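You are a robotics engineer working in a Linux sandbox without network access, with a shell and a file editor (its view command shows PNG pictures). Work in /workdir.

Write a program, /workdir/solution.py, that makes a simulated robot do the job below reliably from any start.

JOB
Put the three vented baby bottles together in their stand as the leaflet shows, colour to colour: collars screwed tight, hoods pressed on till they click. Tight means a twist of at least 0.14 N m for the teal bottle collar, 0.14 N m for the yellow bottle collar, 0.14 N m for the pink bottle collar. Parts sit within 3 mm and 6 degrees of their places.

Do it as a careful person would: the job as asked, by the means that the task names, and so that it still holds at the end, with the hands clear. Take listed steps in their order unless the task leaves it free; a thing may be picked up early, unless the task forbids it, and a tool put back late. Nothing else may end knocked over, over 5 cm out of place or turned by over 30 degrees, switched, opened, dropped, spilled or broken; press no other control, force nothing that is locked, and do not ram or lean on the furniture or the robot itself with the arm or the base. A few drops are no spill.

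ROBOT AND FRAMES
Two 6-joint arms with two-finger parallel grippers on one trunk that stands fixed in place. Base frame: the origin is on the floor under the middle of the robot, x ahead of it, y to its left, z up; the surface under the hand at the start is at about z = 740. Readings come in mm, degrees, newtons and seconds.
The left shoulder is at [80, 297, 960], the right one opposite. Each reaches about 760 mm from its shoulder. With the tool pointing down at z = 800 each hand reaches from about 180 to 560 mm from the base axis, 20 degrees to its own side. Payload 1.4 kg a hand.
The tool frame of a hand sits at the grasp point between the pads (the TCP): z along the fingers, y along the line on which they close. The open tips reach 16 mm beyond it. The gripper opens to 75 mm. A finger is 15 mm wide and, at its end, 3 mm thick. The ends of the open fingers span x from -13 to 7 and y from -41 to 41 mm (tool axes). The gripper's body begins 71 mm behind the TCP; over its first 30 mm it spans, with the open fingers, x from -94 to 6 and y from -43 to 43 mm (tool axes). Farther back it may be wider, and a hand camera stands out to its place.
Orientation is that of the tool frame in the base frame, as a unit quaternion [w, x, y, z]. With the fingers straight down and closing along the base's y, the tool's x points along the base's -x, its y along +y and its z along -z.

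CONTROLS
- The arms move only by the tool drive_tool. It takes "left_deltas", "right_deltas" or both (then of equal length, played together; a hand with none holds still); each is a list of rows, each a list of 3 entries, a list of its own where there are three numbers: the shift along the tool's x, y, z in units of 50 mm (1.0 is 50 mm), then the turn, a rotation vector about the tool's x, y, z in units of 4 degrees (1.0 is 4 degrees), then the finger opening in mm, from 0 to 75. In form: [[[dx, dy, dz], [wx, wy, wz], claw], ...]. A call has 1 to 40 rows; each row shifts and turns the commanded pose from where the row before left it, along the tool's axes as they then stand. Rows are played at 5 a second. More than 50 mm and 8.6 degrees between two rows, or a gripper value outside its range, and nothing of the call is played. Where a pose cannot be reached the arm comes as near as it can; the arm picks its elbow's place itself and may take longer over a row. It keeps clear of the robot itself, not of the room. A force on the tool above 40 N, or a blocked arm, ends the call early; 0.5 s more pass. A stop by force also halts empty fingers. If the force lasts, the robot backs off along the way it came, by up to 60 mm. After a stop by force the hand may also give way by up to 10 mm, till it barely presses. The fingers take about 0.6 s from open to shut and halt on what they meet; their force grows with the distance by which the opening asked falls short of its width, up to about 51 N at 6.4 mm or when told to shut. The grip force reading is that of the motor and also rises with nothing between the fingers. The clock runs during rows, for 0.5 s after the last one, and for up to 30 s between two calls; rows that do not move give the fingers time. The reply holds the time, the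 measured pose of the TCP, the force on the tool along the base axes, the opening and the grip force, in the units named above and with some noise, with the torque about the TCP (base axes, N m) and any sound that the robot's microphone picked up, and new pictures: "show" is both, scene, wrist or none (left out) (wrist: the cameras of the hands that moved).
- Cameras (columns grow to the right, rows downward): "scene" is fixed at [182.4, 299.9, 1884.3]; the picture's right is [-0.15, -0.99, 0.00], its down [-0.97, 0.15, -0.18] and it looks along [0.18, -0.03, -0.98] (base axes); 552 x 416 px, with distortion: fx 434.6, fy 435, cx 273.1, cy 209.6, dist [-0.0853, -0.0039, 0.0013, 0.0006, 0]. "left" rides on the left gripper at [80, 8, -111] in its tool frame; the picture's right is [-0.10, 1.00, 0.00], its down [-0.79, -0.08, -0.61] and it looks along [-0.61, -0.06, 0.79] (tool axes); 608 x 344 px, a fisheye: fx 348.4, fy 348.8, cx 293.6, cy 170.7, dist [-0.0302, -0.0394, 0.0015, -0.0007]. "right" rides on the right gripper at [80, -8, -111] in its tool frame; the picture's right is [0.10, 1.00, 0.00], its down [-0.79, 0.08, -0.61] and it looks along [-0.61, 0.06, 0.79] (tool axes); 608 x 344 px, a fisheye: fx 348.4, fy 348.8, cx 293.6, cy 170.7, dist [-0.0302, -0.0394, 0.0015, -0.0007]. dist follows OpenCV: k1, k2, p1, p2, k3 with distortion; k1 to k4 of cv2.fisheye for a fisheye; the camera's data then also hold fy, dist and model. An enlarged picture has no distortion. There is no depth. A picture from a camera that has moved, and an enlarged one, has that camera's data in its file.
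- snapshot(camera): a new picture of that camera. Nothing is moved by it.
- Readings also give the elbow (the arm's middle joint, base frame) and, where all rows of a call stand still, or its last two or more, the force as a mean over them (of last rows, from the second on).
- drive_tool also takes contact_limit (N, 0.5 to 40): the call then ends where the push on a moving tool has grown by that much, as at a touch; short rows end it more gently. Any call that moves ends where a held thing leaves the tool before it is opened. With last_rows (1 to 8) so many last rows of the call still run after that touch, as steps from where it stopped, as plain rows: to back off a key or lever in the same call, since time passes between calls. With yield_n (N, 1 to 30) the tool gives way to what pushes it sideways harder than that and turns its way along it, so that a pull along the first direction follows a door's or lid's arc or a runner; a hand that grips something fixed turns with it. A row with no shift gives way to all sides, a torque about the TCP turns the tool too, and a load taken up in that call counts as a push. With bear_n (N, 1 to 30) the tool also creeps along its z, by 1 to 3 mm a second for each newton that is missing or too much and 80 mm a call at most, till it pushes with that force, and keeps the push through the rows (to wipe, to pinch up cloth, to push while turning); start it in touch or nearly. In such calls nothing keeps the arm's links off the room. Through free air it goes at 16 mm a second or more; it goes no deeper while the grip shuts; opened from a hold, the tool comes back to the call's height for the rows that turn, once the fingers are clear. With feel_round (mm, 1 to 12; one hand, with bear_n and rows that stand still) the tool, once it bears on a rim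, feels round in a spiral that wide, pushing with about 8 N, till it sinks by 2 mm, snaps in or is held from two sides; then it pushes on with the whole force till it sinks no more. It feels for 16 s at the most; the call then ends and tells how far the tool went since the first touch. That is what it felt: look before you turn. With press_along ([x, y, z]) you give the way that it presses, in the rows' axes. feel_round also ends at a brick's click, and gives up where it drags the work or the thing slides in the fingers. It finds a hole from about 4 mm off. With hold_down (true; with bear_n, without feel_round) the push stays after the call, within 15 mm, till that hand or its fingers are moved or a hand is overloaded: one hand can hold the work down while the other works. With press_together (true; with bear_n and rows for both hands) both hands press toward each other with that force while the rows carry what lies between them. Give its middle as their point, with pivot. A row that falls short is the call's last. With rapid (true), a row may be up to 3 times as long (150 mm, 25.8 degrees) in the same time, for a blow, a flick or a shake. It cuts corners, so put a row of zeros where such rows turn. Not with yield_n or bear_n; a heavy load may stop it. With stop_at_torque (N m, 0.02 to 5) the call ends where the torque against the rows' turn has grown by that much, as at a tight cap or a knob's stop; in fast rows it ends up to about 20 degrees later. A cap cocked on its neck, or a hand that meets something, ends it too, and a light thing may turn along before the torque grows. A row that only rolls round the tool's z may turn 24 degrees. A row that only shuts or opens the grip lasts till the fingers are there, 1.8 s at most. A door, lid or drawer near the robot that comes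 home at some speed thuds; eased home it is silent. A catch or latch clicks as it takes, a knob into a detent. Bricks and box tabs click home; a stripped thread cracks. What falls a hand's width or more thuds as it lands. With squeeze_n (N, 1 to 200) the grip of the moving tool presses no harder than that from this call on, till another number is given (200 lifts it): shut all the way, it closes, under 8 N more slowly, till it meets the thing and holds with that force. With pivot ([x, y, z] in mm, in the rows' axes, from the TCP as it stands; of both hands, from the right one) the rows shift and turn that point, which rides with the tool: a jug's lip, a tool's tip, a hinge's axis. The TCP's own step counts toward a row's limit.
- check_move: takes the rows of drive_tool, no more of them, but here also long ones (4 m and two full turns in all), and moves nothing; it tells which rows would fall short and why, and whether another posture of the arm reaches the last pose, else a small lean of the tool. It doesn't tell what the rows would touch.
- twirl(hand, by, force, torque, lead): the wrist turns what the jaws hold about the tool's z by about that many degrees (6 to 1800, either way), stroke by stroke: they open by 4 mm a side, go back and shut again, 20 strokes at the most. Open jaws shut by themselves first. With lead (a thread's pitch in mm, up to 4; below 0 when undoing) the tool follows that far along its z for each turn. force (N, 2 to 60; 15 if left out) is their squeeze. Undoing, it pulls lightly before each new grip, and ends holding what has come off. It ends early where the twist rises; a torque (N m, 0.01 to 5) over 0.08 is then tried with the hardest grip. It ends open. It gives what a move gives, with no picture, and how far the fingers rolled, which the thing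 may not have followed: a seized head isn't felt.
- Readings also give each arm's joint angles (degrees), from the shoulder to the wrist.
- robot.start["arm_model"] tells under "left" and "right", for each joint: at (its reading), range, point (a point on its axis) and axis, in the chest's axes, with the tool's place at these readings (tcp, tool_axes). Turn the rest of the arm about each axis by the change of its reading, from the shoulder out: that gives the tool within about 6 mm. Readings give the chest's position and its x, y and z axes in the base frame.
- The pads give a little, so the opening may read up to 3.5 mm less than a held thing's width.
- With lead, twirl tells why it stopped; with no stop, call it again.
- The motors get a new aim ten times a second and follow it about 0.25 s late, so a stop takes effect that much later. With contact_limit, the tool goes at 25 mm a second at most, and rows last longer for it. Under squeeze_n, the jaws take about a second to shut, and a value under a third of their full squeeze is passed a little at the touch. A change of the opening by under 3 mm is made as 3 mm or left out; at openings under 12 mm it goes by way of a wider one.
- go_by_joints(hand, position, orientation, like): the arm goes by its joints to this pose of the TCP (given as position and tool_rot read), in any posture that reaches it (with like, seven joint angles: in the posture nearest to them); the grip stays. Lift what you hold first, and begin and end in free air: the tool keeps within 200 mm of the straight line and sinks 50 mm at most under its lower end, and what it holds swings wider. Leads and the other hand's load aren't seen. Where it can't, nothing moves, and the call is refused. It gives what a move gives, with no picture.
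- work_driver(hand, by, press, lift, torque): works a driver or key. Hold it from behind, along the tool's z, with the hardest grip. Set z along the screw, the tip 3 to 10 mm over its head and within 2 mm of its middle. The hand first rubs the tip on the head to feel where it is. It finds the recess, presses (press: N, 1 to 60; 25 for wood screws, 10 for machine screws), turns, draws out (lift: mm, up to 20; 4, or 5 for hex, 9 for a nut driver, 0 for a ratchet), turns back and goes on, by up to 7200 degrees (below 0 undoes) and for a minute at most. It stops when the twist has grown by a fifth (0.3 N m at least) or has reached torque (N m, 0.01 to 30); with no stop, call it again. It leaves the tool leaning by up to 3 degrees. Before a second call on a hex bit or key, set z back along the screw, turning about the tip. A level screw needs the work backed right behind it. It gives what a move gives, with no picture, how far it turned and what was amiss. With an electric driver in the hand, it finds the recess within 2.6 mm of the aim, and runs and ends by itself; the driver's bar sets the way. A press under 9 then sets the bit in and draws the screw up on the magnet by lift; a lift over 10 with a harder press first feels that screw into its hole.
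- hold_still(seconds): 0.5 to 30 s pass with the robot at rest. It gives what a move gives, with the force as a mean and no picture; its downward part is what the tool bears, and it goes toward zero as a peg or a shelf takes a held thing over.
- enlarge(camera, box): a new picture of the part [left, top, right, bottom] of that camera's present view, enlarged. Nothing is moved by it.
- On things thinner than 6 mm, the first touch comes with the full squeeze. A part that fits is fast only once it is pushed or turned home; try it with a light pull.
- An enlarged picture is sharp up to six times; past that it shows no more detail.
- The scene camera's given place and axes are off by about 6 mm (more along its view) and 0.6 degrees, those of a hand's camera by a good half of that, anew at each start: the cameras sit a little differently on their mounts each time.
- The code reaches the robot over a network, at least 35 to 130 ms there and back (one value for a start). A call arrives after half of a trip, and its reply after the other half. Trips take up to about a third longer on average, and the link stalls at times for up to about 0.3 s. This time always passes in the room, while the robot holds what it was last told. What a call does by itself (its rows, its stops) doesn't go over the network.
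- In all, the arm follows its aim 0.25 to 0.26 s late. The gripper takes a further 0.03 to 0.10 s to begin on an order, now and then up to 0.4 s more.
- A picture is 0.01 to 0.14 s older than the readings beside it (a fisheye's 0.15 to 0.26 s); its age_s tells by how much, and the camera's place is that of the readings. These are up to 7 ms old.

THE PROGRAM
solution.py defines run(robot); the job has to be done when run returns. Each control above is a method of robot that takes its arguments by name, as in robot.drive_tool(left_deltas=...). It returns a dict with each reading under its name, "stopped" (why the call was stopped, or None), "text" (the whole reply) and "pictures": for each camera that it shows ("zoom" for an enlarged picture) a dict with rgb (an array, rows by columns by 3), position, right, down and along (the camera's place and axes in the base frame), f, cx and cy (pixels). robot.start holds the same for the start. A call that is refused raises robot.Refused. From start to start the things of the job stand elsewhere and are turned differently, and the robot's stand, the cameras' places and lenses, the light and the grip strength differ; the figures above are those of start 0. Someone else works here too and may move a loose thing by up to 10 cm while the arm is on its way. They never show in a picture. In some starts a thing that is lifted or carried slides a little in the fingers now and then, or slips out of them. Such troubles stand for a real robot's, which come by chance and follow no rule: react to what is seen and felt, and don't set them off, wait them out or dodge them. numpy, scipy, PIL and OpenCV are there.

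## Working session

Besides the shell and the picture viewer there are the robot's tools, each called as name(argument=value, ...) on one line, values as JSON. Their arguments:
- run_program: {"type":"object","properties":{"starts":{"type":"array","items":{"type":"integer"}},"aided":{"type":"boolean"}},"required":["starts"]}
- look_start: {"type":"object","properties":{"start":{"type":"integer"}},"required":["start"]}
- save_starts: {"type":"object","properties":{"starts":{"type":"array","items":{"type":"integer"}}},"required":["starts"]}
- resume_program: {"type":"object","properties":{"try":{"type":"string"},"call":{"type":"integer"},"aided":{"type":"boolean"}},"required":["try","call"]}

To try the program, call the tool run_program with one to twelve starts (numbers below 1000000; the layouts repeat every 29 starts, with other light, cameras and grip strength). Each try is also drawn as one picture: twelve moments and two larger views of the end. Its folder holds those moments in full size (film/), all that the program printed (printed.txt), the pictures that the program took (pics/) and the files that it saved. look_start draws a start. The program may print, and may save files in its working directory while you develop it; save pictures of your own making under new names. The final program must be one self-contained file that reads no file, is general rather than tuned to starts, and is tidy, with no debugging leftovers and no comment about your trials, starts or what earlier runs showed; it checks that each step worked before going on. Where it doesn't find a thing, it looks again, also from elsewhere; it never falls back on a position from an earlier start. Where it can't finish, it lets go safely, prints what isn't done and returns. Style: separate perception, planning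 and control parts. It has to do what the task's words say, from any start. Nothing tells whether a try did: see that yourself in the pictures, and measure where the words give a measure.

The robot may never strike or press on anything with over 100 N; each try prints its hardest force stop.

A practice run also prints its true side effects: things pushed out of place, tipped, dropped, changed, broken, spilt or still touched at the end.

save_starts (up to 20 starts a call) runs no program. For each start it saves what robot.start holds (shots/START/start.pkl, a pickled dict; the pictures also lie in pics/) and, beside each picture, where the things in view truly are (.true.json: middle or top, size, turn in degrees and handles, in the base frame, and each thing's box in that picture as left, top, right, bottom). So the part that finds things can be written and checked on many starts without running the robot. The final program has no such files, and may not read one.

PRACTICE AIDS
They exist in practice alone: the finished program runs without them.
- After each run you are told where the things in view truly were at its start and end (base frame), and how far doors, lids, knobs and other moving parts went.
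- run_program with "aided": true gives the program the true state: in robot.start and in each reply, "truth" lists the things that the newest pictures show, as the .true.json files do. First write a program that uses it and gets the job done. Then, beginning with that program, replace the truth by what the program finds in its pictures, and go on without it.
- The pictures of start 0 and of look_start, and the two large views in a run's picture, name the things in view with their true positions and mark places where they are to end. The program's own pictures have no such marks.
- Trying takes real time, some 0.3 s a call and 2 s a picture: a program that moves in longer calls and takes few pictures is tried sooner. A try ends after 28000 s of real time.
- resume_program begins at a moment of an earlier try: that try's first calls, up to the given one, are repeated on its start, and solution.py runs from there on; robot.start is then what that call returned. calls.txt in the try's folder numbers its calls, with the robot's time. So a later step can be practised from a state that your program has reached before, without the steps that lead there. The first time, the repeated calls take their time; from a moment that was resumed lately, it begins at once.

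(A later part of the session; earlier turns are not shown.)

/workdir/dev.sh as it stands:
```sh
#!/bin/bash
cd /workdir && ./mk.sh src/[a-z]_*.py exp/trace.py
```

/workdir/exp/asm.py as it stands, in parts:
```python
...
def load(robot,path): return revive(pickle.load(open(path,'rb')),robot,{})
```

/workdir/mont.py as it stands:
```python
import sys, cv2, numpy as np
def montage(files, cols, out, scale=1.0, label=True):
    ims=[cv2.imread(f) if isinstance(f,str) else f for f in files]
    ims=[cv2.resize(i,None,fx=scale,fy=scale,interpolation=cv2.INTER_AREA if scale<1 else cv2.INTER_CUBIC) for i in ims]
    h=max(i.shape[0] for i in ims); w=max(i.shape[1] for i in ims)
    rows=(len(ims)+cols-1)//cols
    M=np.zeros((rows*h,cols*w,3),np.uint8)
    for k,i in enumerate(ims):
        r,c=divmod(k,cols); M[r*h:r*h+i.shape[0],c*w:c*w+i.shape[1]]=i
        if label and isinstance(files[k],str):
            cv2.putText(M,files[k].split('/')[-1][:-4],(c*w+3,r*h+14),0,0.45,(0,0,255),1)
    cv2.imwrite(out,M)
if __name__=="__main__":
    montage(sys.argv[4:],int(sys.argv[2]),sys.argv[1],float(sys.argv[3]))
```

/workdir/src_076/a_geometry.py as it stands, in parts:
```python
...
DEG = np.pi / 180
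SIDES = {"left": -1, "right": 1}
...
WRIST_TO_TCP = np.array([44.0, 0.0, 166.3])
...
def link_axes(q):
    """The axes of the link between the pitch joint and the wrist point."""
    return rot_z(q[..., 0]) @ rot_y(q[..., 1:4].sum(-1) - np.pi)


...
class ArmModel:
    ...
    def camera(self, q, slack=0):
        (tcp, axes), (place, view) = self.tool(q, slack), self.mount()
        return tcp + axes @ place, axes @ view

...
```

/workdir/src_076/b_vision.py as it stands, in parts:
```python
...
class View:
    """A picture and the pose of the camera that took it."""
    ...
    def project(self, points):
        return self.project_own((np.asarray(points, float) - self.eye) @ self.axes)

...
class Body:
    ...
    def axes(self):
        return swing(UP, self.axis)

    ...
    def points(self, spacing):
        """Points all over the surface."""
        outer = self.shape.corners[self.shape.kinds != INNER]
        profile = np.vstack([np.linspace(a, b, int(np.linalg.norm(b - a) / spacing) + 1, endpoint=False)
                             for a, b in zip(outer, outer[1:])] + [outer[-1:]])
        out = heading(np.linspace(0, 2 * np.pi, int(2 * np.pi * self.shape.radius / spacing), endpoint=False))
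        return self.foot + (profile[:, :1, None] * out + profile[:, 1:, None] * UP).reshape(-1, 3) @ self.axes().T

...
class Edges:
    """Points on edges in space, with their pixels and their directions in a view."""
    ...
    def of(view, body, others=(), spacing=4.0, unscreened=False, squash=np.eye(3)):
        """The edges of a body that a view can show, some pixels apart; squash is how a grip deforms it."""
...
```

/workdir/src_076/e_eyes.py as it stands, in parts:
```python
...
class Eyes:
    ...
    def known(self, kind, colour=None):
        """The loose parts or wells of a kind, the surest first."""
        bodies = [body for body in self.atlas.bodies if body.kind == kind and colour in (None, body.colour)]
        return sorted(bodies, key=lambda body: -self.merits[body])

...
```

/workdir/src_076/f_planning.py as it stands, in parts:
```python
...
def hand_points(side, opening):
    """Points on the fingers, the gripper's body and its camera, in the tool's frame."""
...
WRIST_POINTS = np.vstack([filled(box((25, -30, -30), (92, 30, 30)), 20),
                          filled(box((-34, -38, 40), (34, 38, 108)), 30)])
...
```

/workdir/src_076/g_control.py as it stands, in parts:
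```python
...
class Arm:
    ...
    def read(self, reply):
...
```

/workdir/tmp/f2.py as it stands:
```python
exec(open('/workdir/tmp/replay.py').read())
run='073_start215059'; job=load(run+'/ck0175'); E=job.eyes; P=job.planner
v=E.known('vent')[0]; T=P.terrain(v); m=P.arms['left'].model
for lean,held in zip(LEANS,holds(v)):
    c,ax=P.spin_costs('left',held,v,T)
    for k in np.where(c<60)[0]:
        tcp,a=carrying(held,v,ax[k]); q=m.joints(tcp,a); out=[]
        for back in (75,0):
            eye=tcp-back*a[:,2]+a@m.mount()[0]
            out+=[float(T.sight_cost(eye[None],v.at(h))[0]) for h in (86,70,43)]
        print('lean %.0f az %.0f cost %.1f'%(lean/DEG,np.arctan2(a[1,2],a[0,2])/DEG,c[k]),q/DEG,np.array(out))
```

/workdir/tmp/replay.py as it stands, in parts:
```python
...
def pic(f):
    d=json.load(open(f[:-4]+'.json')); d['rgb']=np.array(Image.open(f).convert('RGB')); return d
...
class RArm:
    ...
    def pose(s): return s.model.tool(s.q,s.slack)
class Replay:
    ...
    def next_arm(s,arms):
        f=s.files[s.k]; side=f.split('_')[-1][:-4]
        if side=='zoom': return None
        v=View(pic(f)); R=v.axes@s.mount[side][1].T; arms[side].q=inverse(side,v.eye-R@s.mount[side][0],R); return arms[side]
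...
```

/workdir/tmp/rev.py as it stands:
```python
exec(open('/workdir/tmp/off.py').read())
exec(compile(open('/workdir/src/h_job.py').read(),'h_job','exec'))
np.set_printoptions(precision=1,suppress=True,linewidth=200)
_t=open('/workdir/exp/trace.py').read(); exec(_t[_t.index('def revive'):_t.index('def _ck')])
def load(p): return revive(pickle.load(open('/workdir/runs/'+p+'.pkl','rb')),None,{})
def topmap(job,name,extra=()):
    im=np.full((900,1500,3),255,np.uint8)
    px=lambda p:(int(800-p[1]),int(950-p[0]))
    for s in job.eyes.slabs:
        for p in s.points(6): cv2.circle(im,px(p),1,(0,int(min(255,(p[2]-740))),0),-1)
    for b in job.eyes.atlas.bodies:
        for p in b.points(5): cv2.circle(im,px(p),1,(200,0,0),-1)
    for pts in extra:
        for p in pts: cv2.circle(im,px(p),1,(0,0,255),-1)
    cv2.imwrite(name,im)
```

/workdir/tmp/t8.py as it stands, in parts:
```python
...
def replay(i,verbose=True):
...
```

```bash
cd /workdir && P=runs/076_start318328/pics && python3 mont.py tmp/m.png 2 1.3 $P/194_left.png $P/197_left.png $P/204_left.png $P/211_left.png $P/217_left.png $P/220_left.png; cat tmp/replay.py; sed -n 160,184p runs/076_start318328/calls.txt | tr '\n' ';'; python3 tmp/f2.py
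```

```text
exec(open('/workdir/tmp/rev.py').read())
import json,re
from PIL import Image
def pic(f):
    d=json.load(open(f[:-4]+'.json')); d['rgb']=np.array(Image.open(f).convert('RGB')); return d
def quat(q): return Rotation.from_quat([*q[1:],q[0]]).as_matrix()
class RArm:
    held=None; gap=75.
    def __init__(s,side,model): s.side,s.model,s.q,s.slack=side,model,PARKED[side],np.zeros(6)
    def pose(s): return s.model.tool(s.q,s.slack)
class Replay:
    def __init__(s,run):
        s.i=int(run.split('start')[1]); s.start=pickle.load(open(f'/workdir/shots/0/start.pkl','rb'))
        s.files=[f for f in sorted(glob.glob(f'/workdir/runs/{run}/pics/*.png'),key=lambda f:int(f.split('/')[-1].split('_')[0])) if '/000_' not in f]; s.k=0
        s.mount={}
        for side in SIDES:
            p=s.start['pictures'][side]; R=quat(s.start[side+'_tool_rot']); v=View(p)
            s.mount[side]=((v.eye-s.start[side+'_position'])@R,R.T@v.axes)
    def enlarge(s,**k): s.k+=1; return dict(pictures=dict(zoom=pic(s.files[s.k-1])))
    def snapshot(s,camera): s.k+=1; return dict(pictures={camera:pic(s.files[s.k-1])})
    def next_arm(s,arms):
        f=s.files[s.k]; side=f.split('_')[-1][:-4]
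        if side=='zoom': return None
        v=View(pic(f)); R=v.axes@s.mount[side][1].T; arms[side].q=inverse(side,v.eye-R@s.mount[side][0],R); return arms[side]
def truth(i):
    T={}
    for c in ('scene','left','right'):
        for t in json.load(open(f'/workdir/shots/{i}/pics/000_{c}.true.json'))['things']: T[(t['name'],tuple(t['centre']))]=t
    return list(T.values())
def resurvey(run,n=9,hook=None):
    R=Replay(run); at=Atlas(); arms={s:RArm(s,at.models[s]) for s in SIDES}; E=Eyes(R,arms,at)
    views=[E.look(survey=True)]; E.slabs=sum(find_fixtures(views),[])
    if hook: hook(E,views[-1])
    for k in range(n):
        views.append(E.look(R.next_arm(arms),survey=True))
        if hook: hook(E,views[-1])
    return E,views,R
160 324.1 s drive_tool;161 324.2 s snapshot;162 329.2 s drive_tool;163 329.3 s snapshot;164 330.4 s drive_tool;165 332.9 s drive_tool;166 333.0 s snapshot;167 336.2 s drive_tool;168 338.7 s drive_tool;169 341.3 s drive_tool;170 343.9 s drive_tool;171 346.7 s drive_tool;172 346.8 s snapshot;173 350.1 s drive_tool;174 352.1 s drive_tool;175 353.3 s drive_tool;176 356.1 s drive_tool;177 357.1 s drive_tool;178 361.2 s drive_tool;179 361.3 s snapshot;180 362.9 s drive_tool;181 365.5 s drive_tool;182 366.5 s drive_tool;183 368.7 s drive_tool;184 368.8 s snapshot;lean 49 az 0 cost 2.1 [11.9 66.  45.9 14.4  7.1  9. ] [0.1 0.1 0.2 0.2 0.2 0.2]
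lean 49 az -6 cost 3.5 [12.9 68.3 41.2 18.  12.4 13.9] [0.  0.1 0.1 0.1 0.1 0.1]
lean 49 az -12 cost 10.3 [13.9 72.8 31.6 24.5 17.5 19. ] [0. 0. 0. 0. 0. 0.]
lean 49 az 30 cost 9.6 [  6.5  69.4  38.8  19.7 -19.5 -14.8] [0.1 0.6 5.  0.6 5.  5. ]
lean 49 az 24 cost 7.3 [  7.5  66.6  44.7  15.4 -14.3  -9.9] [0.1 0.6 5.  0.6 5.  5. ]
lean 49 az 18 cost 6.2 [ 8.6 65.2 47.7 13.  -9.  -5.1] [0.1 0.6 5.  0.6 4.  5. ]
lean 49 az 12 cost 6.0 [ 9.7 64.6 48.9 12.1 -3.6 -0.4] [0.1 0.6 5.  0.2 1.5 5. ]
lean 49 az 6 cost 2.6 [10.8 64.9 48.3 12.6  1.8  4.3] [0.1 0.2 1.5 0.2 0.6 4. ]
lean 52 az 0 cost 0.6 [12.1 62.4 55.1  5.9  7.7  8.6] [0.1 0.2 0.2 0.2 0.2 0.2]
lean 52 az -6 cost 0.8 [13.2 63.7 52.2  8.5 13.3 13.3] [0.1 0.1 0.1 0.1 0.1 0.1]
lean 52 az -12 cost 1.9 [14.3 66.4 46.5 13.1 18.7 18.2] [0. 0. 0. 0. 0. 0.]
lean 52 az -18 cost 6.0 [15.3 71.3 36.3 20.5 23.9 23.3] [0. 0. 0. 0. 0. 0.]
lean 52 az 42 cost 21.5 [  4.1  74.2  30.3  24.6 -31.  -24.4] [0.1 0.6 5.  0.6 5.  5. ]
lean 52 az 36 cost 9.8 [  5.1  67.7  43.9  15.1 -25.9 -19.1] [0.1 0.6 5.  0.6 5.  5. ]
lean 52 az 30 cost 8.1 [  6.2  64.5  50.7   9.8 -20.5 -14.1] [0.1 1.5 5.  0.6 5.  5. ]
lean 52 az 24 cost 5.6 [  7.3  62.8  54.2   6.7 -15.   -9.4] [0.1 1.5 5.  0.6 5.  5. ]
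lean 52 az 18 cost 5.2 [ 8.5 61.9 56.2  4.8 -9.4 -4.8] [0.1 1.5 5.  0.6 5.  5. ]
lean 52 az 12 cost 5.1 [ 9.7 61.5 57.   4.1 -3.7 -0.3] [0.1 0.6 5.  0.6 4.  5. ]
lean 52 az 6 cost 4.3 [10.9 61.7 56.6  4.5  2.   4.1] [0.1 0.2 4.  0.6 1.5 5. ]
lean 55 az 0 cost 0.5 [12.2 60.3 61.3 -1.3  8.3  8.2] [0.1 0.2 0.2 0.2 0.2 0.2]
lean 55 az -6 cost 0.5 [13.5 61.4 58.8  1.1 14.1 12.6] [0.1 0.1 0.1 0.1 0.1 0.1]
lean 55 az -12 cost 0.6 [14.7 63.2 54.9  4.8 19.9 17.3] [0. 0. 0. 0. 0. 0.]
lean 55 az -18 cost 2.3 [15.7 66.4 48.1 10.6 25.4 22.3] [0. 0. 0. 0. 0. 0.]
lean 55 az -24 cost 7.5 [16.7 72.5 35.2 20.2 30.6 27.7] [0. 0. 0. 0. 0. 0.]
lean 55 az 42 cost 57.5 [  3.7  68.   44.9  13.2 -32.6 -23.2] [0.2 1.5 5.  1.5 5.  5. ]
lean 55 az 36 cost 55.7 [  4.7  64.2  53.    6.5 -27.1 -18.1] [0.2 1.5 5.  1.5 5.  5. ]
lean 55 az 30 cost 7.5 [  5.9  62.1  57.5   2.3 -21.5 -13.3] [0.2 1.5 5.  1.5 5.  5. ]
lean 55 az 24 cost 5.4 [  7.1  60.7  60.5  -0.5 -15.7  -8.8] [0.2 4.  5.  1.5 5.  5. ]
lean 55 az 18 cost 5.1 [ 8.3 59.9 62.3 -2.3 -9.7 -4.5] [0.2 1.5 5.  1.5 5.  5. ]
lean 55 az 12 cost 5.1 [ 9.6 59.5 63.  -3.  -3.7 -0.3] [0.2 0.6 5.  1.5 5.  5. ]
lean 55 az 6 cost 5.3 [11.  59.7 62.7 -2.7  2.3  3.9] [0.2 0.6 5.  1.5 5.  5. ]
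lean 64 az -0 cost 0.5 [ 12.7  57.2  75.  -21.    9.8   6.7] [0.6 0.2 0.2 0.2 0.2 0.2]
lean 64 az -6 cost 1.1 [ 14.2  58.1  72.8 -18.7  16.5  10.3] [0.1 0.1 0.1 0.1 0.1 0.1]
lean 64 az -12 cost 1.2 [ 15.7  59.6  69.5 -15.4  23.1  14.1] [0. 0. 0. 0. 0. 0.]
lean 64 az -18 cost 1.4 [ 17.   61.5  65.  -10.8  29.4  18.3] [0. 0. 0. 0. 0. 0.]
lean 64 az -24 cost 1.7 [18.1 64.2 58.9 -4.6 35.5 23. ] [0. 0. 0. 0. 0. 0.]
lean 64 az -30 cost 2.6 [19.2 68.6 49.2  4.3 41.2 28.4] [0. 0. 0. 0. 0. 0.]
lean 64 az 30 cost 7.6 [  5.   58.7  71.7 -17.7 -24.1 -10.6] [0.6 5.  5.  5.  5.  5. ]
lean 64 az 24 cost 5.5 [  6.5  57.6  74.3 -20.3 -17.4  -6.9] [0.6 5.  5.  5.  5.  5. ]
lean 64 az 18 cost 5.3 [  8.   56.9  75.9 -21.9 -10.7  -3.4] [0.6 5.  5.  5.  5.  5. ]
lean 64 az 12 cost 5.3 [  9.6  56.6  76.5 -22.5  -3.8  -0.1] [0.6 5.  5.  5.  5.  5. ]
lean 64 az 6 cost 4.3 [ 11.2  56.7  76.2 -22.2   3.    3.3] [0.6 5.  4.  4.  5.  5. ]
```

View /workdir/tmp/m.png

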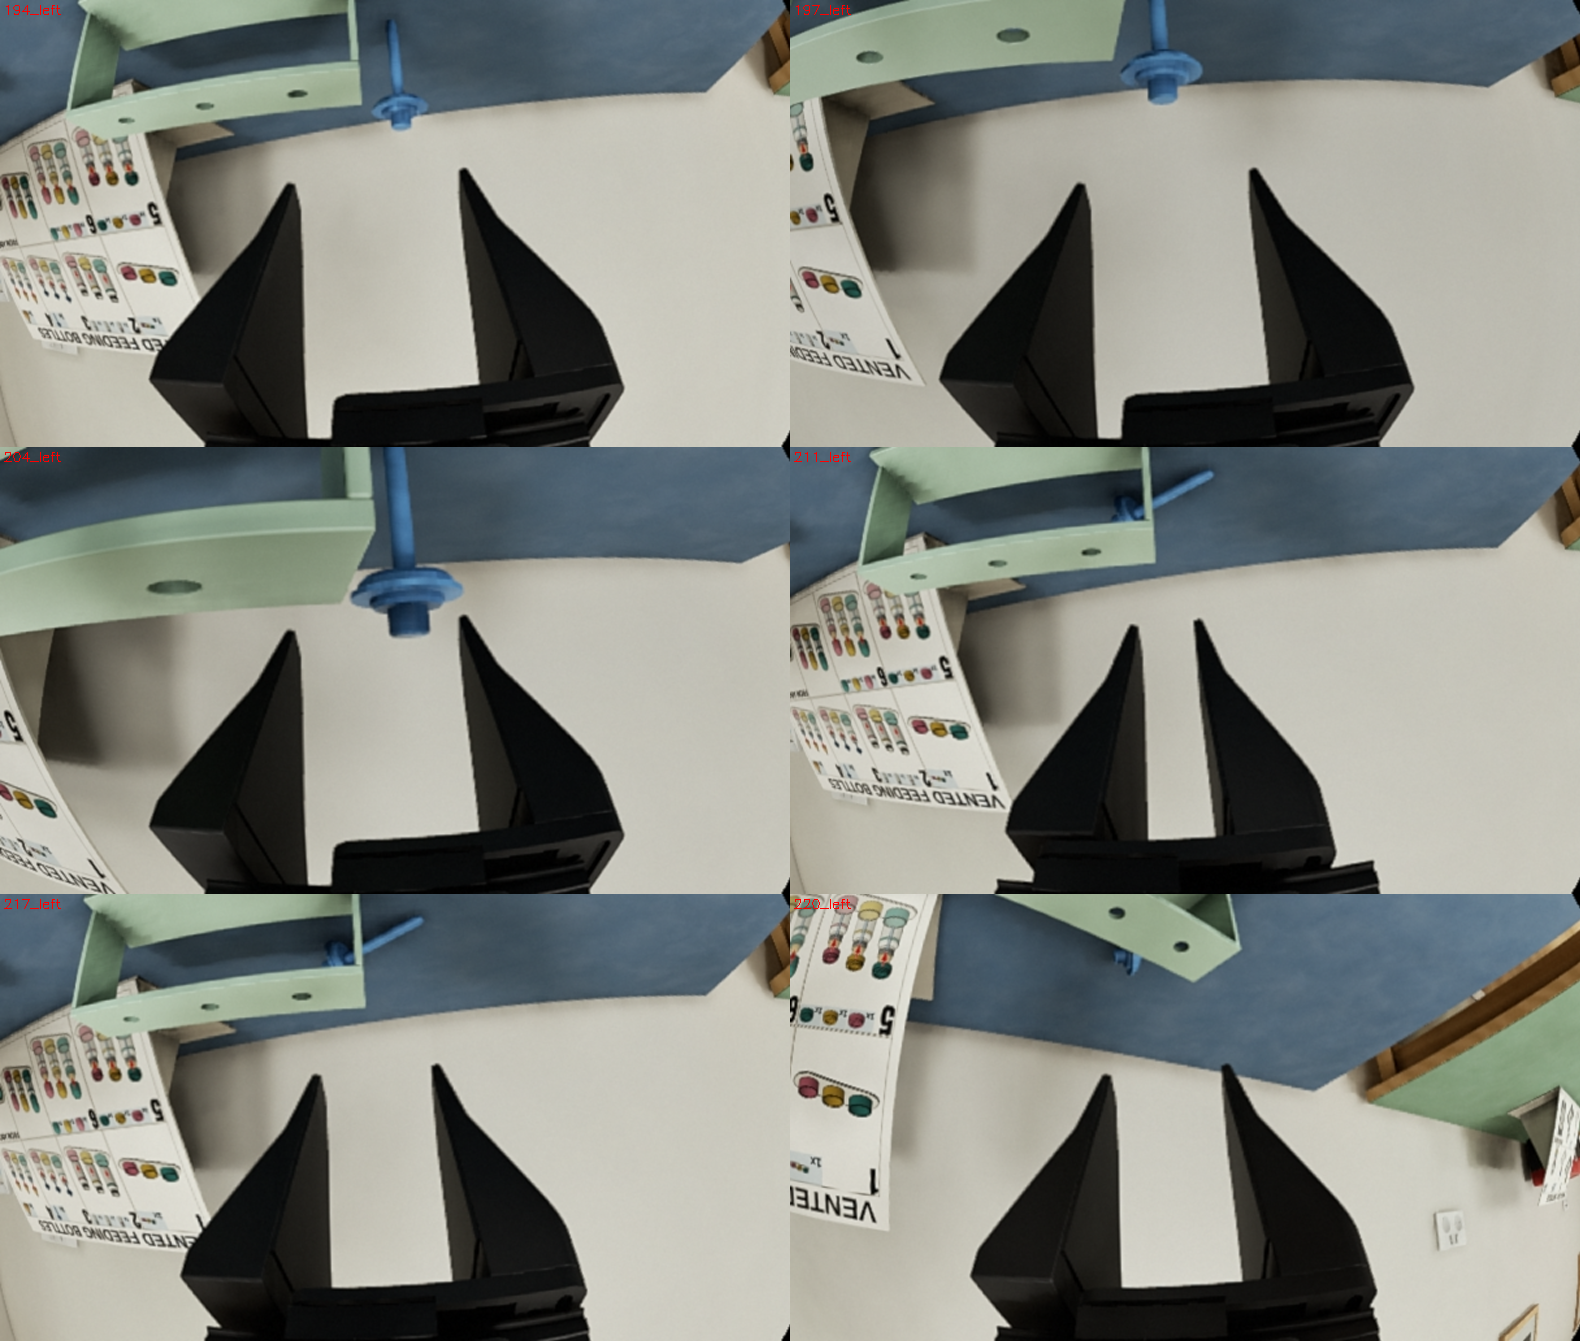

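```bash
cd /workdir && echo "STOP_SETBACKS=1; STOP_AT='teat'" > exp/options.py && ./dev.sh && tail -22 runs/073_start215059/log.txt; echo; tail -22 runs/074_start215059/log.txt; cat src/d_atlas.py
```

```text
built 2608
#196 397s   sight vent lean 45 est [ 3.  1. 14.] tilt [-0.9 -0. ] q68
#198 400s   held q [47 39 49 50 45 50 39 41] d [-2.8 -0.5  1.7] ang 4.5 
#198 400s   locate teal bottle q0.66 n90 d [ 2.  -3.1  2. ] 
#198 400s   sight vent lean 40 est [-0.3 -0.4  2.2] tilt [-3.9  0.6] q51
#198 400s   lowered False F [-2.1  2.2  2.7]
#200 403s   held q [70 75 69 76 68] d [-4.2 -1.2  3.6] ang 8.0 
#200 403s   sight vent lean 32 est [ 3.   0.1 17.3] tilt [-7.8  1.5] q76
#202 408s     fine [ 0.6 14.9 -0.2] q [-30.5  -8.8 137.7   8.4  12.6  12. ] F [-0.3 -0.6  0.3] M [0. 0. 0.]
#202 408s   settle x2 step mm [ 0.6 14.9 -0.2]
#203 408s   sight vent lean 32 est [ 3.8  1.  17.7] tilt [-8.5  1.5] q76
#205 411s   held q [69 70 77 70 71] d [ 0.5 -0.  -0.4] ang 0.9 
#205 411s   sight vent lean 33 est [-0.1 -0.6  2.5] tilt [-5.4  2.4] q78
#205 411s   lowered False F [-2.6  1.5  1.8]
#207 414s   sight vent lean 33 est [ 0.5  0.7 18.3] tilt [-0.3  0.4] q79
#208 417s   settle x1 step mm [-0.2 17.6  0.1]
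#209 417s   sight vent lean 33 est [ 3.2  1.7 19.2] tilt [-0.8  0.2] q77
#211 419s   sight vent lean 31 est [-1.1 -0.4  0.4] tilt [0.7 0.6] q87
#211 419s   lowered True F [-1.3  1.6  1.9]
#214 424s   onseat vent q0.72 n69 d [-0.6  0.1  0.7] ax [-0.8  0.8] 
#214 424s   truth: 
#214 424s  == advance teat cpu 76
#214 424s  >>> Not done: teal teat, yellow teat, pink teat, teal collar, yellow collar, pink collar, teal hood, yellow hood, pink hood.



# ======================================================================================
# Perception, part 3: one filter for the errors of arms and cameras and the parts' places.
# ======================================================================================

def besides(things, *excluded):
    return [thing for thing in things if thing not in excluded]


def register(view, bodies, screens, doubt, prior):
    """Corrects the pose of a view by the bodies in it; doubt is the angle by which they may seem off."""
    def all_edges(spacing):
        found = [Edges.of(view, body, besides(screens, body), spacing) for body in bodies]
        return Edges.joined([edges.only(edges.outline) for edges in found])

    if doubt > 0.35 * DEG:
        edges = all_edges(5)
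        if len(edges) < 10:
            return
        edges = edges.only(np.unique(np.linspace(0, len(edges) - 1, 250).astype(int)))
        best, sweep = (0, view.axes), np.arange(-20, 21) * 0.4 * DEG
        sweep = sweep[np.abs(sweep) <= 3 * doubt]
        for roll in sweep[np.abs(np.arange(len(sweep)) - len(sweep) // 2) % 4 == 0]:
            turns = np.array(list(itertools.product(sweep, sweep, [roll])))
            choices = view.axes @ Rotation.from_rotvec(turns).as_matrix()
            merits = edges.evidence(view, view.project_own((edges.points - view.eye) @ choices))
            best = max(best, (merits.max(), choices[merits.argmax()]), key=lambda choice: choice[0])
        view.axes = best[1]
    total = np.zeros(6)
    for reach in (10, 8, 6, 4, 3, 2) if doubt > 0.7 * DEG else (4, 2):
        edges = all_edges(6)
        if len(edges) < 10:
            return
        step, _ = robust_step(view.leverage(edges), *edges.match(view, reach), reach / 3, 4 * prior, -total)
        view.shift(step)
        total += step


class Atlas:
    """A Kalman filter over the scene camera's error, both arms' errors and the foot of every known part."""

    COLUMNS = {"scene": np.arange(6), "left": np.arange(6, 33), "right": np.arange(33, 60)}
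    JITTER = np.diag(np.r_[np.full(3, 0.3), np.full(3, 0.1 * DEG)] ** 2)
    DRIFT = np.r_[np.array([0.03, 0.03, 0.03, 0.05, 0.05, 0.05]) * DEG, np.zeros(21)]

    def __init__(self):
        self.models = {side: ArmModel(side) for side in SIDES}
        self.state = np.r_[np.zeros(6), ArmModel.EXPECTED, ArmModel.EXPECTED]
        self.covariance = np.diag(np.r_[7, 7, 9, np.full(3, 0.6 * DEG), ArmModel.SPREAD, ArmModel.SPREAD] ** 2)
        self.bodies = []

    def columns(self, body):
        return 60 + 3 * self.bodies.index(body) + np.arange(3)

    def add(self, body, spread=(30, 30, 0.3)):
        self.bodies.append(body)
        self.state = np.r_[self.state, body.foot]
        self.covariance = np.pad(self.covariance, (0, 3))
        self.loosen(body, spread)

    def remove(self, body):
        columns = self.columns(body)
        self.state = np.delete(self.state, columns)
        self.covariance = np.delete(np.delete(self.covariance, columns, 0), columns, 1)
        self.bodies.remove(body)

    def loosen(self, body, spread):
        columns = self.columns(body)
        self.covariance[columns, columns] += np.square(spread)

    def adopt(self, state, covariance):
        self.state, self.covariance = state, (covariance + covariance.T) / 2
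        for side, model in self.models.items():
            model.errors = state[self.COLUMNS[side]]
        for body, foot in zip(self.bodies, state[60:].reshape(-1, 3)):
            body.foot = foot.copy()

    def learn_mount(self, side, picture, gap):
        """Takes the hand camera's place on its gripper from the outline of the open fingers."""
        model, view, columns = self.models[side], View(picture), self.COLUMNS[side][ArmModel.MOUNT]
        view.eye, view.axes = model.mount()
        information = fit_mount(view, gap)
        seen = np.r_[view.eye - model.nominal_mount[0], turn_of(view.axes @ model.nominal_mount[1].T)]
        noise = 4 * np.linalg.inv(information + 1e-4 * np.eye(6)) + self.JITTER
        gain = self.covariance[:, columns] @ np.linalg.inv(self.covariance[np.ix_(columns, columns)] + noise)
        self.adopt(self.state + gain @ (seen - self.state[columns]), self.covariance - gain @ self.covariance[columns])

    def sight_lines(self, camera, bodies, state):
        """The bodies' middles in a camera's axes, and how they follow the state and the camera's pose."""
        columns = self.COLUMNS[camera.name]
        eye, axes = camera.pose(state[columns])
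        nudged = [camera.pose(state[columns] + 1e-5 * e) for e in np.eye(len(columns))]
        by_errors = np.array([np.r_[e - eye, turn_of(a @ axes.T)] for e, a in nudged]).T / 1e-5
        rays = np.array([state[self.columns(body)] + body.middle() - body.foot - eye for body in bodies])
        by_pose = np.vstack([axes.T @ np.hstack([-np.eye(3), np.cross(np.eye(3), ray)]) for ray in rays])
        by_state = np.zeros((len(by_pose), len(state)))
        by_state[:, columns] = by_pose @ by_errors
        for k, body in enumerate(bodies):
            by_state[3 * k:3 * k + 3, self.columns(body)] = axes.T
        return (rays @ axes).ravel(), by_state, by_pose, by_errors

    def landmarks(self, view):
        shown = [body for body in self.bodies if view.shows(view.project(body.middle()), -15)
                 and (body.middle() - view.eye) @ view.axes[:, 2] > 40]
        return sorted(shown, key=lambda body: np.linalg.norm(body.middle() - view.eye))

    def orient(self, view, camera, screens):
        """Finds the pose of a new view from the known parts in it."""
        columns, bodies = self.COLUMNS[camera.name], self.landmarks(view)[:12]
        if camera.name in SIDES:
            self.covariance[columns, columns] += self.DRIFT ** 2
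        if bodies:
            rays, by_state, _, by_errors = self.sight_lines(camera, bodies, self.state)
            spreads = np.diag(by_state @ self.covariance @ by_state.T).reshape(-1, 3)[:, :2].mean(1)
            doubt = np.median(np.sqrt(spreads) / np.linalg.norm(rays.reshape(-1, 3), axis=1))
            prior = by_errors @ self.covariance[np.ix_(columns, columns)] @ by_errors.T + 9 * self.JITTER
            register(view, bodies, screens, doubt, np.linalg.inv(prior))

    def learn(self, view, camera, screens, most=None, among=None):
        """Updates everything from an oriented view; returns the parts that it shows where they were thought."""
        fits = {body: Fit(view, body, besides(screens, body), sway=sway_of(body), reaches=(4, 2, 1.5))
                for body in self.landmarks(view)[:most] if among is None or body in among}
        bodies = [body for body, fit in fits.items() if fit.quality > 0.55 and fit.count >= 14]
        while bodies:
            seen = np.ravel([(fits[body].body.middle() - view.eye) @ view.axes for body in bodies])
            noise = block_diag(*(view.axes.T @ fits[body].scatter(view) @ view.axes for body in bodies))
            state = self.state
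            for _ in range(2):
                rays, by_state, by_pose, _ = self.sight_lines(camera, bodies, state)
                surprise = seen - rays + by_state @ (state - self.state)
                weight = np.linalg.inv(by_state @ self.covariance @ by_state.T
                                       + by_pose @ self.JITTER @ by_pose.T + noise)
                gain = self.covariance @ by_state.T @ weight
                state = self.state + gain @ surprise
            pulls = (weight @ surprise).reshape(-1, 3)
            oddness = [pull @ np.linalg.solve(weight[3 * k:3 * k + 3, 3 * k:3 * k + 3], pull)
                       for k, pull in enumerate(pulls)]
            if max(oddness) < 25:
                self.adopt(state, self.covariance - gain @ by_state @ self.covariance)
                break
            del bodies[int(np.argmax(oddness))]
        view.eye, view.axes = camera.pose(self.state[self.COLUMNS[camera.name]])
        return bodies


class SceneCamera:
    name = "scene"

    def __init__(self, view):
        self.eye, self.axes = view.eye, view.axes

    def pose(self, errors):
        return self.eye + errors[:3], turn(errors[3:]) @ self.axes


class HandCamera:
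    def __init__(self, side, q, slack):
        self.name, self.q, self.slack, self.model = side, q, slack, ArmModel(side)

    def pose(self, errors):
        self.model.errors = errors
        return self.model.camera(self.q, self.slack)tail: cannot open 'runs/074_start215059/log.txt' for reading: No such file or directory
```

run_program(starts=[318328], aided=true)

```text
start 318328: the program ran to its end; ended at 346 s after 177 calls; force stops 0; side effects: none; picture: runs/077_start318328/film.png
truly, at the start (base frame, mm): bottle stand middle [421.0, 103.0, 756.0], turned -5.0 degrees; teal vented bottle middle [476.0, 573.0, 794.0], turned -157.0 degrees; vent tube middle [733.0, 425.0, 783.0], turned 113.0 degrees; latex teat middle [423.0, -29.0, 760.0], turned -16.0 degrees; yellow vented bottle middle [386.0, 232.0, 794.0], turned -164.0 degrees; vent tube middle [481.0, 224.0, 783.0], turned 50.0 degrees; latex teat middle [297.0, -119.0, 760.0], turned 69.0 degrees; pink vented bottle middle [477.0, 336.0, 794.0], turned -109.0 degrees; vent tube middle [441.0, 497.0, 783.0], turned 78.0 degrees; latex teat middle [375.0, -98.0, 760.0], turned 26.0 degrees; teal bottle collar middle [598.0, -196.0, 750.0], turned 80.0 degrees; teal teat hood middle [685.0, -298.0, 762.0], turned -87.0 degrees; yellow bottle collar middle [576.0, -121.0, 750.0], turned -13.0 degrees; yellow teat hood middle [590.0, -347.0, 762.0], turned 144.0 degrees; pink bottle collar middle [422.0, -322.0, 750.0], turned -51.0 degrees; pink teat hood middle [438.0, -190.0, 762.0], turned 84.0 degrees
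truly, at the end (base frame, mm): bottle stand middle [421.0, 103.0, 756.0], turned -5.0 degrees; teal vented bottle middle [342.0, 109.0, 802.0], turned 163.0 degrees; vent tube middle [737.0, 403.0, 752.0], turned 143.0 degrees; latex teat middle [423.0, -29.0, 760.0], turned -16.0 degrees; yellow vented bottle middle [422.0, 103.0, 802.0], turned -154.0 degrees; vent tube middle [502.0, 96.0, 827.0], turned 34.0 degrees; latex teat middle [297.0, -119.0, 760.0], turned 69.0 degrees; pink vented bottle middle [501.0, 96.0, 802.0], turned -136.0 degrees; vent tube middle [422.0, 103.0, 827.0], turned 25.0 degrees; latex teat middle [375.0, -98.0, 760.0], turned 26.0 degrees; teal bottle collar middle [598.0, -196.0, 750.0], turned 80.0 degrees; teal teat hood middle [685.0, -298.0, 762.0], turned -87.0 degrees; yellow bottle collar middle [576.0, -121.0, 750.0], turned -13.0 degrees; yellow teat hood middle [590.0, -347.0, 762.0], turned 144.0 degrees; pink bottle collar middle [422.0, -322.0, 750.0], turned -51.0 degrees; pink teat hood middle [438.0, -190.0, 762.0], turned 84.0 degrees
Trying again: the fingers missed the vent and stopped 0 mm apart.
Not done: teal vent, teal teat, yellow teat, pink teat, teal collar, yellow collar, pink collar, teal hood, yellow hood, pink hood.
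```

```bash
cd /workdir && cp old/final_076.py solution.py; tail -22 runs/077_start318328/log.txt; grep SURVEY runs/077_start318328/log.txt; tail -8 runs/077_start318328/trim.txt; ls runs/077_start318328 | grep -E "ck|f0|v01[67]"; echo; grep -n -A14 "#175" runs/073_start215059/log.txt | head -40; cat tmp/rev.py; sed -n 120,222p src/c_finding.py
```

```text
#140 275s  PICK Move(0 left vent@[431.9 495.4 740.1] lean15 )
#147 288s   reloc vent q0.77 n164 ray/side/up [ 0.8  0.  -0.1] elbow 96 
#149 292s   gap 12.9 crept [-0.   0.1  0. ]
#150 295s  INSERT left yellow well@[413.2 100.9 739.9]
#154 303s   locate yellow bottle q0.56 n70 d [0.8 0.2 0.2] 
#154 303s   sight vent lean 14 est [ 0.2  0.1 87.9] tilt [-0.5  0.2] ERR [0.4 0.1 0.4] truetilt 1 q90
#156 307s   sight vent lean 15 est [ 0.3  0.3 12.8] tilt [ 1. -0.] ERR [-0.1  0.3  0.3] truetilt 1 q86
#158 313s     fine [-0.  10.2  0.2] q [-31.   25.9  90.7  44.5  -2.3  -1.2] F [-0.7  0.8 -1.2] M [-0. -0. -1.]
#158 313s   settle x2 step mm [-0.  10.2  0.2]
#159 313s   sight vent lean 15 est [ 2.   0.4 13.2] tilt [0.7 0. ] ERR [-0.5  0.1  0.7] truetilt 1 q88
#161 315s   sight vent lean 13 est [-0.6 -0.  -0.2] tilt [0.8 0.6] ERR [-0.1  0.3 -0.7] truetilt 0 q86
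#161 315s   lowered True F [-3.   3.1 -0.1]
#164 320s   onseat vent q0.74 n74 d [ 0.2 -0.3 -1. ] ax [-0.6  1.8] 
#164 320s   truth: stand [421 103 756] t0 z740.0 | bottle [422 103 802] t0 z748.0 | tube [422 103 827] t0 z784.0
#164 320s  == advance vent cpu 58
#164 320s  PICK Move(11 left vent@[723.  423.9 740. ] lean49 )
#171 336s   settle x1 step mm [-0.6 -0.3  0.1]
#172 336s   reloc vent q0.21 n187 ray/side/up [-3.7  1.   0.1] elbow 48 UNUSED
#174 341s  >>> Trying again: the fingers missed the vent and stopped 0 mm apart.
#174 341s  RECOVER
#177 346s  == advance vent cpu 60
#177 346s  >>> Not done: teal vent, teal teat, yellow teat, pink teat, teal collar, yellow collar, pink collar, teal hood, yellow hood, pink hood.
#30 68s  SURVEY [] missing [] slabs [array([630., 327., 822.]), array([762., -18., 870.])] shift [array([12.1, -1.1, -4.5]), array([-1.4, -6.8, -0.4])]
144 left -0.11 -0.38 0.48 -0.19 -0.04 0.35 1 1 1 1 1 1 0.79 -0.62 -1.37 0.01 -0.04 0.11 28.0 23.0 92.0 46.0 -2.0 5.0
151 left 0.15 0.26 0.04 -0.06 0.04 0.09 1 1 1 1 1 1 1.04 -0.37 -1.48 0.0 -0.03 0.11 -14.0 8.0 110.0 42.0 2.0 16.0
153 left 0.05 -0.13 -0.14 -0.07 0.01 -0.34 1 1 1 1 1 1 1.0 -0.51 -1.4 -0.01 -0.03 0.15 -31.0 24.0 76.0 61.0 -2.0 -2.0
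157 left 0.18 -0.03 -0.03 -0.14 0.11 -0.1 1 0 0 1 0 0 1.14 -0.21 -1.44 -0.03 -0.03 0.15 -31.0 26.0 91.0 44.0 -2.0 -1.0
158 left 0.05 0.02 -0.07 -0.02 -0.01 0.0 1 0 0 1 0 0 1.18 -0.13 -1.44 -0.04 -0.03 0.15 -31.0 26.0 91.0 45.0 -2.0 -1.0
165 left -0.13 -0.22 0.04 -0.1 -0.08 0.11 1 1 1 1 1 1 1.04 -0.35 -1.62 -0.01 -0.03 0.15 20.0 29.0 93.0 12.0 18.0 23.0
168 left 0.09 -0.18 0.2 -0.15 0.13 -0.39 1 1 1 1 1 1 0.99 -0.55 -1.41 -0.05 -0.06 0.17 13.0 46.0 73.0 8.0 8.0 10.0
171 left 0.03 0.07 -0.1 0.06 0.09 0.0 0 1 0 1 0 0 1.07 -0.53 -1.38 -0.06 -0.06 0.17 12.0 65.0 48.0 13.0 7.0 9.0
ck0030.pkl
ck0055.pkl
ck0081.pkl
ck0111.pkl
ck0140.pkl
ck0164.pkl
ck0177.pkl
f0140.jpg
f0172.jpg
v0161.jpg
v0164.jpg
v0166.jpg
v0169.jpg
v0172.jpg

112:#175 353s   locate yellow bottle q0.58 n116 d [0.7 0.2 1.1] 
113:#175 353s   onseat vent q0.79 n74 d [-0.6 -0.4 -0.2] ax [-0.6  0.8] 
114:#175 353s   truth: 
115:#175 353s  == advance vent cpu 67
116:#175 353s  PICK Move(10 left vent@[725.1 429.8 739.9] lean49 )
117-#182 368s   settle x1 step mm [ 0.3 -1.1 -1.2]
118-#183 368s   reloc vent q0.41 n134 ray/side/up [7.8 8.  0.9] elbow 49 UNUSED
119-#185 373s   gap 13.0 crept [0.6 0.  0.9]
120-#186 375s  INSERT left teal well@[334.1 113.2 739.8]
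121-#188 380s   held q [47 42 47 28 46] d [0. 0. 0.] ang 0.0 
122-#190 385s   held q [55 36 38 69 25] d [-2.9  3.3  2.1] ang 5.9 
123-#190 385s   sight vent lean 45 est [ 2.9  1.5 89.6] tilt [-4.3 -4.7] q70
124-#192 389s   held q [64 63 61 63 42] d [-0.  -0.2 -0.4] ang 0.3 
125-#192 389s   sight vent lean 45 est [ 1.   1.7 13. ] tilt [-0.4  0.3] q64
126-#194 395s     fine [-0.4 10.9 -1. ] q [-29.6 -11.  143.6  -0.1  14.6  11.1] F [0.7 1.1 0. ] M [-0. -0. -0.]
127-#195 397s     fine [-0.5 10.9  0.5] q [-29.6 -11.  143.5  -0.4  14.6  11.2] F [-1.1  0.6  0. ] M [-0. -0. -0.]
128-#195 397s   settle x3 step mm [-0.5 10.9  0.5]
129-#196 397s   held q [63 68 50 50 38] d [-0.1 -0.   0.1] ang 0.1 
130-#196 397s   sight vent lean 45 est [ 3.  1. 14.] tilt [-0.9 -0. ] q68
exec(open('/workdir/tmp/off.py').read())
exec(compile(open('/workdir/src/h_job.py').read(),'h_job','exec'))
np.set_printoptions(precision=1,suppress=True,linewidth=200)
_t=open('/workdir/exp/trace.py').read(); exec(_t[_t.index('def revive'):_t.index('def _ck')])
def load(p): return revive(pickle.load(open('/workdir/runs/'+p+'.pkl','rb')),None,{})
def topmap(job,name,extra=()):
    im=np.full((900,1500,3),255,np.uint8)
    px=lambda p:(int(800-p[1]),int(950-p[0]))
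    for s in job.eyes.slabs:
        for p in s.points(6): cv2.circle(im,px(p),1,(0,int(min(255,(p[2]-740))),0),-1)
    for b in job.eyes.atlas.bodies:
        for p in b.points(5): cv2.circle(im,px(p),1,(200,0,0),-1)
    for pts in extra:
        for p in pts: cv2.circle(im,px(p),1,(0,0,255),-1)
    cv2.imwrite(name,im)
        self.frame = np.array([middle, first, second], float)

    def placed(self, xy, yaw):
        middle, first, second = self.frame @ rot_z(yaw).T
        return Slab(middle + [*xy, TABLE], first, second)

    def points(self, spacing):
        a, b = (np.linspace(-1, 1, int(2 * np.linalg.norm(side) / spacing) + 2) for side in self.frame[1:])
        return np.array([(1, *pair) for pair in itertools.product(a, b)]) @ self.frame

    def coordinates(self, points):
        middle, first, second = self.frame
        return (points - middle) @ np.linalg.inv([first, second, unit(np.cross(first, second))])

    def screens(self, points, eye):
        near, far = self.coordinates(points), self.coordinates(eye)
        crossing = near + (far - near) * near[:, 2:] / (near[:, 2:] - far[2] + 1e-9)
        return (near[:, 2] * far[2] < 0) & (np.abs(crossing[:, :2]) < 1).all(1)


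RACK = [Slab((0, 0, RACK_HEIGHT), (25, 0, 0), (0, 89, 0)), Slab((0, 0, 3), (39, 0, 0), (0, 90, 0)),
        Slab((0, 88, 42), (25, 0, 0), (0, 0, 40)), Slab((0, -88, 42), (25, 0, 0), (0, 0, 40))]
LEAFLET = [Slab((72, 0, 130), (72, 0, 130), (0, 210, 0)), Slab((75, 0, 2), (75, 0, 0), (0, 210, 0))]


class Plan:
    """Views redrawn as seen from above, in layers at different heights over the table."""

    CELL = 3.0
    LOW, HIGH, BORDER = np.array([135.0, -600.0]), np.array([850.0, 800.0]), 30

    def __init__(self, views):
        self.views, self.layers = views, {}
        self.maps = [{name: image.copy() for name, image in view.palette().maps.items()} for view in views]
        steps = (np.arange(low, high, self.CELL) for low, high in zip(self.LOW, self.HIGH))
        self.cells = np.stack(np.meshgrid(*steps, indexing="ij"), -1)
        self.inner = ((self.cells > self.LOW + self.BORDER) & (self.cells < self.HIGH - self.BORDER)).all(-1)

    def layer(self, height, name=None):
        """In how many views each cell shows this material, or without a name shows at all."""
        if height not in self.layers:
            points = np.dstack([self.cells, np.full(self.cells.shape[:2], TABLE + height)])
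            pixels = [view.project(points) for view in self.views]
            self.layers[height] = [(p, view.clear(p) & ((points - view.eye) @ view.axes[:, 2] > 20))
                                   for view, p in zip(self.views, pixels)]
        if (height, name) not in self.layers:
            self.layers[height, name] = sum(shown * (np.float32(1) if name is None else sample(maps[name], p))
                                            for maps, (p, shown) in zip(self.maps, self.layers[height]))
        return self.layers[height, name]

    def grid(self, radius):
        steps = np.arange(-int(radius / self.CELL), int(radius / self.CELL) + 1) * self.CELL
        return np.stack(np.meshgrid(steps, steps, indexing="ij"), -1)

    def overlap(self, height, name, stencil):
        return cv2.filter2D(self.layer(height, name), -1, stencil.astype(np.float32), borderType=cv2.BORDER_CONSTANT)

    def likeness(self, body):
        """How much each cell looks as if this body, given with its middle over the origin, stood there."""
        grid = self.grid(np.hypot(body.shape.radius, np.hypot(*body.axis[:2]) * body.shape.height / 2) + 10)
        merit, shown, cells = 0, 0, 1e-9
        for height in range(8, 108, 10):
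            inside = body.shape.contains((np.dstack([grid, np.full(grid.shape[:2], TABLE + height)]) - body.foot)
                                         @ body.axes()).astype(np.uint8)
            if inside.any():
                halo = cv2.dilate(inside, np.ones((7, 7))) - cv2.dilate(inside, np.ones((3, 3)))
                merit += self.overlap(height, material(body), inside - 0.6 * halo * (inside.sum() / halo.sum()))
                shown += self.overlap(height, None, inside)
                cells += inside.sum()
        return merit / np.maximum(shown, 0.7 * cells)

    def fixture(self, expected, ruled_out=(), near=None):
        """The best place and yaw for patches (height, material, x, y, half depth, half width), and its merit."""
        half_width = max(patch[5] for patch in expected)
        grid, room, best = self.grid(half_width + 45), self.cells[..., 1] > WALL + half_width, (0, None, None)
        if near is not None:
            room &= np.linalg.norm(self.cells - near, axis=-1) < 50

        def share(yaw, height, name, x, y, *half):
            stencil = (np.abs(grid @ rot_z(yaw)[:2, :2] - (x, y)) < half).all(-1)
            return self.overlap(height, name, stencil) / (self.overlap(height, None, stencil) + 0.2 * stencil.sum())

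        for yaw in np.arange(-40, 40.1, 2.5) * DEG:
            merit = np.prod([room] + [share(yaw, *patch) for patch in expected]
                            + [1 - 0.4 * share(yaw, *patch) for patch in ruled_out], axis=0)
            best = max(best, (merit.max(), self.cells.reshape(-1, 2)[merit.argmax()], yaw), key=lambda found: found[0])
        return best


def find_fixtures(views):
    """The slabs of the drying rack and of the leaflet on its easel."""
    plan = Plan(views)
    rack = plan.fixture([(RACK_HEIGHT, "green", 0, 0, 25, 89), (3, "green", 0, 0, 39, 90)])
    face = [(0, "paper", 14, 0, 14, 205), (0, "table", -10, 0, 10, 205), (120, "paper", 66, 0, 20, 205)]
    ends = [patch for s in (-1, 1) for patch in ((0, "table", 16, s * 198, 14, 12), (40, "table", 30, s * 198, 14, 12),
                                                 (0, "paper", 8, s * 230, 8, 15))]
    leaflet = plan.fixture(face, ends, near=plan.fixture(face)[1])
    return [[slab.placed(*found[1:]) for slab in slabs] if found[0] > 0.05 else []
            for slabs, found in ((RACK, rack), (LEAFLET, leaflet))]


def confirm(view, guess, others, lengthwise=0, upward=0.5):
    """Fits a guessed part to the view; returns how well its whole outline is borne out, and the part.
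```

```bash
cd /workdir && cat > tmp/g1.py <<'EOF'
exec(open('/workdir/tmp/replay.py').read())
run='077_start318328'; job=load(run+'/ck0164'); E=job.eyes; P=job.planner
R=Replay(run); print([f.split('/')[-1] for f in R.files[-5:]])
m=P.arms['left'].model
arms={s:RArm(s,P.arms[s].model) for s in SIDES}
ims=[]
for k in (-3,-2,-1):
    R.k=len(R.files)+k; a=R.next_arm(arms); v=View(pic(R.files[R.k])); v.eye,v.axes=m.camera(a.q,a.slack)
    print(k,a.q/DEG,'eye',v.eye,'tcp',a.pose()[0])
    im=cv2.resize(v.rgb[...,::-1],None,fx=2,fy=2,interpolation=cv2.INTER_CUBIC).copy()
    for s in E.slabs[:4]:
        c,f,g=s.frame
        for p,q in (((-1,-1),(-1,1)),((-1,1),(1,1)),((1,1),(1,-1)),((1,-1),(-1,-1))):
            pts=np.linspace(c+p[0]*f+p[1]*g,c+q[0]*f+q[1]*g,60)
            pts=pts[(pts-v.eye)@v.axes[:,2]>5]
            for u in v.project(pts): cv2.circle(im,tuple((2*u).astype(int)),1,(0,0,255),-1)
    for b in E.known('vent'):
        for u in Edges.of(v,b,[]).pixels: cv2.circle(im,tuple((2*u).astype(int)),1,(0,255,255),-1)
    ims.append(im)
    tcp,ax=a.pose(); pts=np.vstack([s.points(2) for s in E.slabs[:4]]); loc=(pts-tcp)@ax
    d=np.linalg.norm(pts-v.eye,axis=1); print(' nearest rack point to eye',d.min(),'in tool',loc[d.argmin()],'in cam',(pts[d.argmin()]-v.eye)@v.axes)
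    h=hand_points('left',54); from scipy.spatial import cKDTree as K; dd,ii=K(loc).query(h); print(' hand clearance',dd.min(),h[dd.argmin()],loc[ii[dd.argmin()]])
    w=tcp-ax@WRIST_TO_TCP+WRIST_POINTS@link_axes(a.q).T; dd,ii=K(pts).query(w); print(' wrist clearance',dd.min(), 'lowest',w[:,2].min())
print(E.slabs[0].frame)
cv2.imwrite('tmp/m.png',np.vstack([i[:400] for i in ims]))
EOF
python3 tmp/g1.py
```

```text
['192_left.png', '195_left.png', '197_left.png', '200_left.png', '204_left.png']
-3 [19.8 29.  92.6 12.3 18.6 23.2] eye [431.5 472.1 922.9] tcp [563.6 440.2 906.4]
 nearest rack point to eye 227.86638174312978 in tool [ 12.2  -9.7 107.6] in cam [-12.7 -75.1 214.7]
 hand clearance 90.2687952802099 [  7.  -29.8  16. ] [ 13.9 -35.3 105.8]
 wrist clearance 253.1775045651891 lowest 1051.8237839965286
-2 [13.4 45.7 72.7  8.2  8.5  9.6] eye [522.4 433.5 893.1] tcp [658.8 424.8 885.6]
 nearest rack point to eye 128.01368093679608 in tool [ 70.2 -18.   16.4] in cam [-26.3 -63.9 107.8]
 hand clearance 48.096208245202924 [  7. -27.  16.] [ 43.4 -27.2  47.4]
 wrist clearance 208.69596666156605 lowest 1024.413581841087
-1 [11.7 65.  48.4 13.1  7.2  8.6] eye [580.  431.7 842. ] tcp [716.4 422.8 834.3]
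 nearest rack point to eye 54.17852149739833 in tool [ 66.9  -3.9 -58.2] in cam [-11.7 -16.5  50.3]
 hand clearance 29.639799573232594 [  7. -27. -23.] [ 36.2 -21.8 -22.6]
 wrist clearance 156.1033857465515 lowest 973.010915232584
[[630.  327.  822. ]
 [ 24.1  -6.5   0. ]
 [ 23.   86.    0. ]]
```

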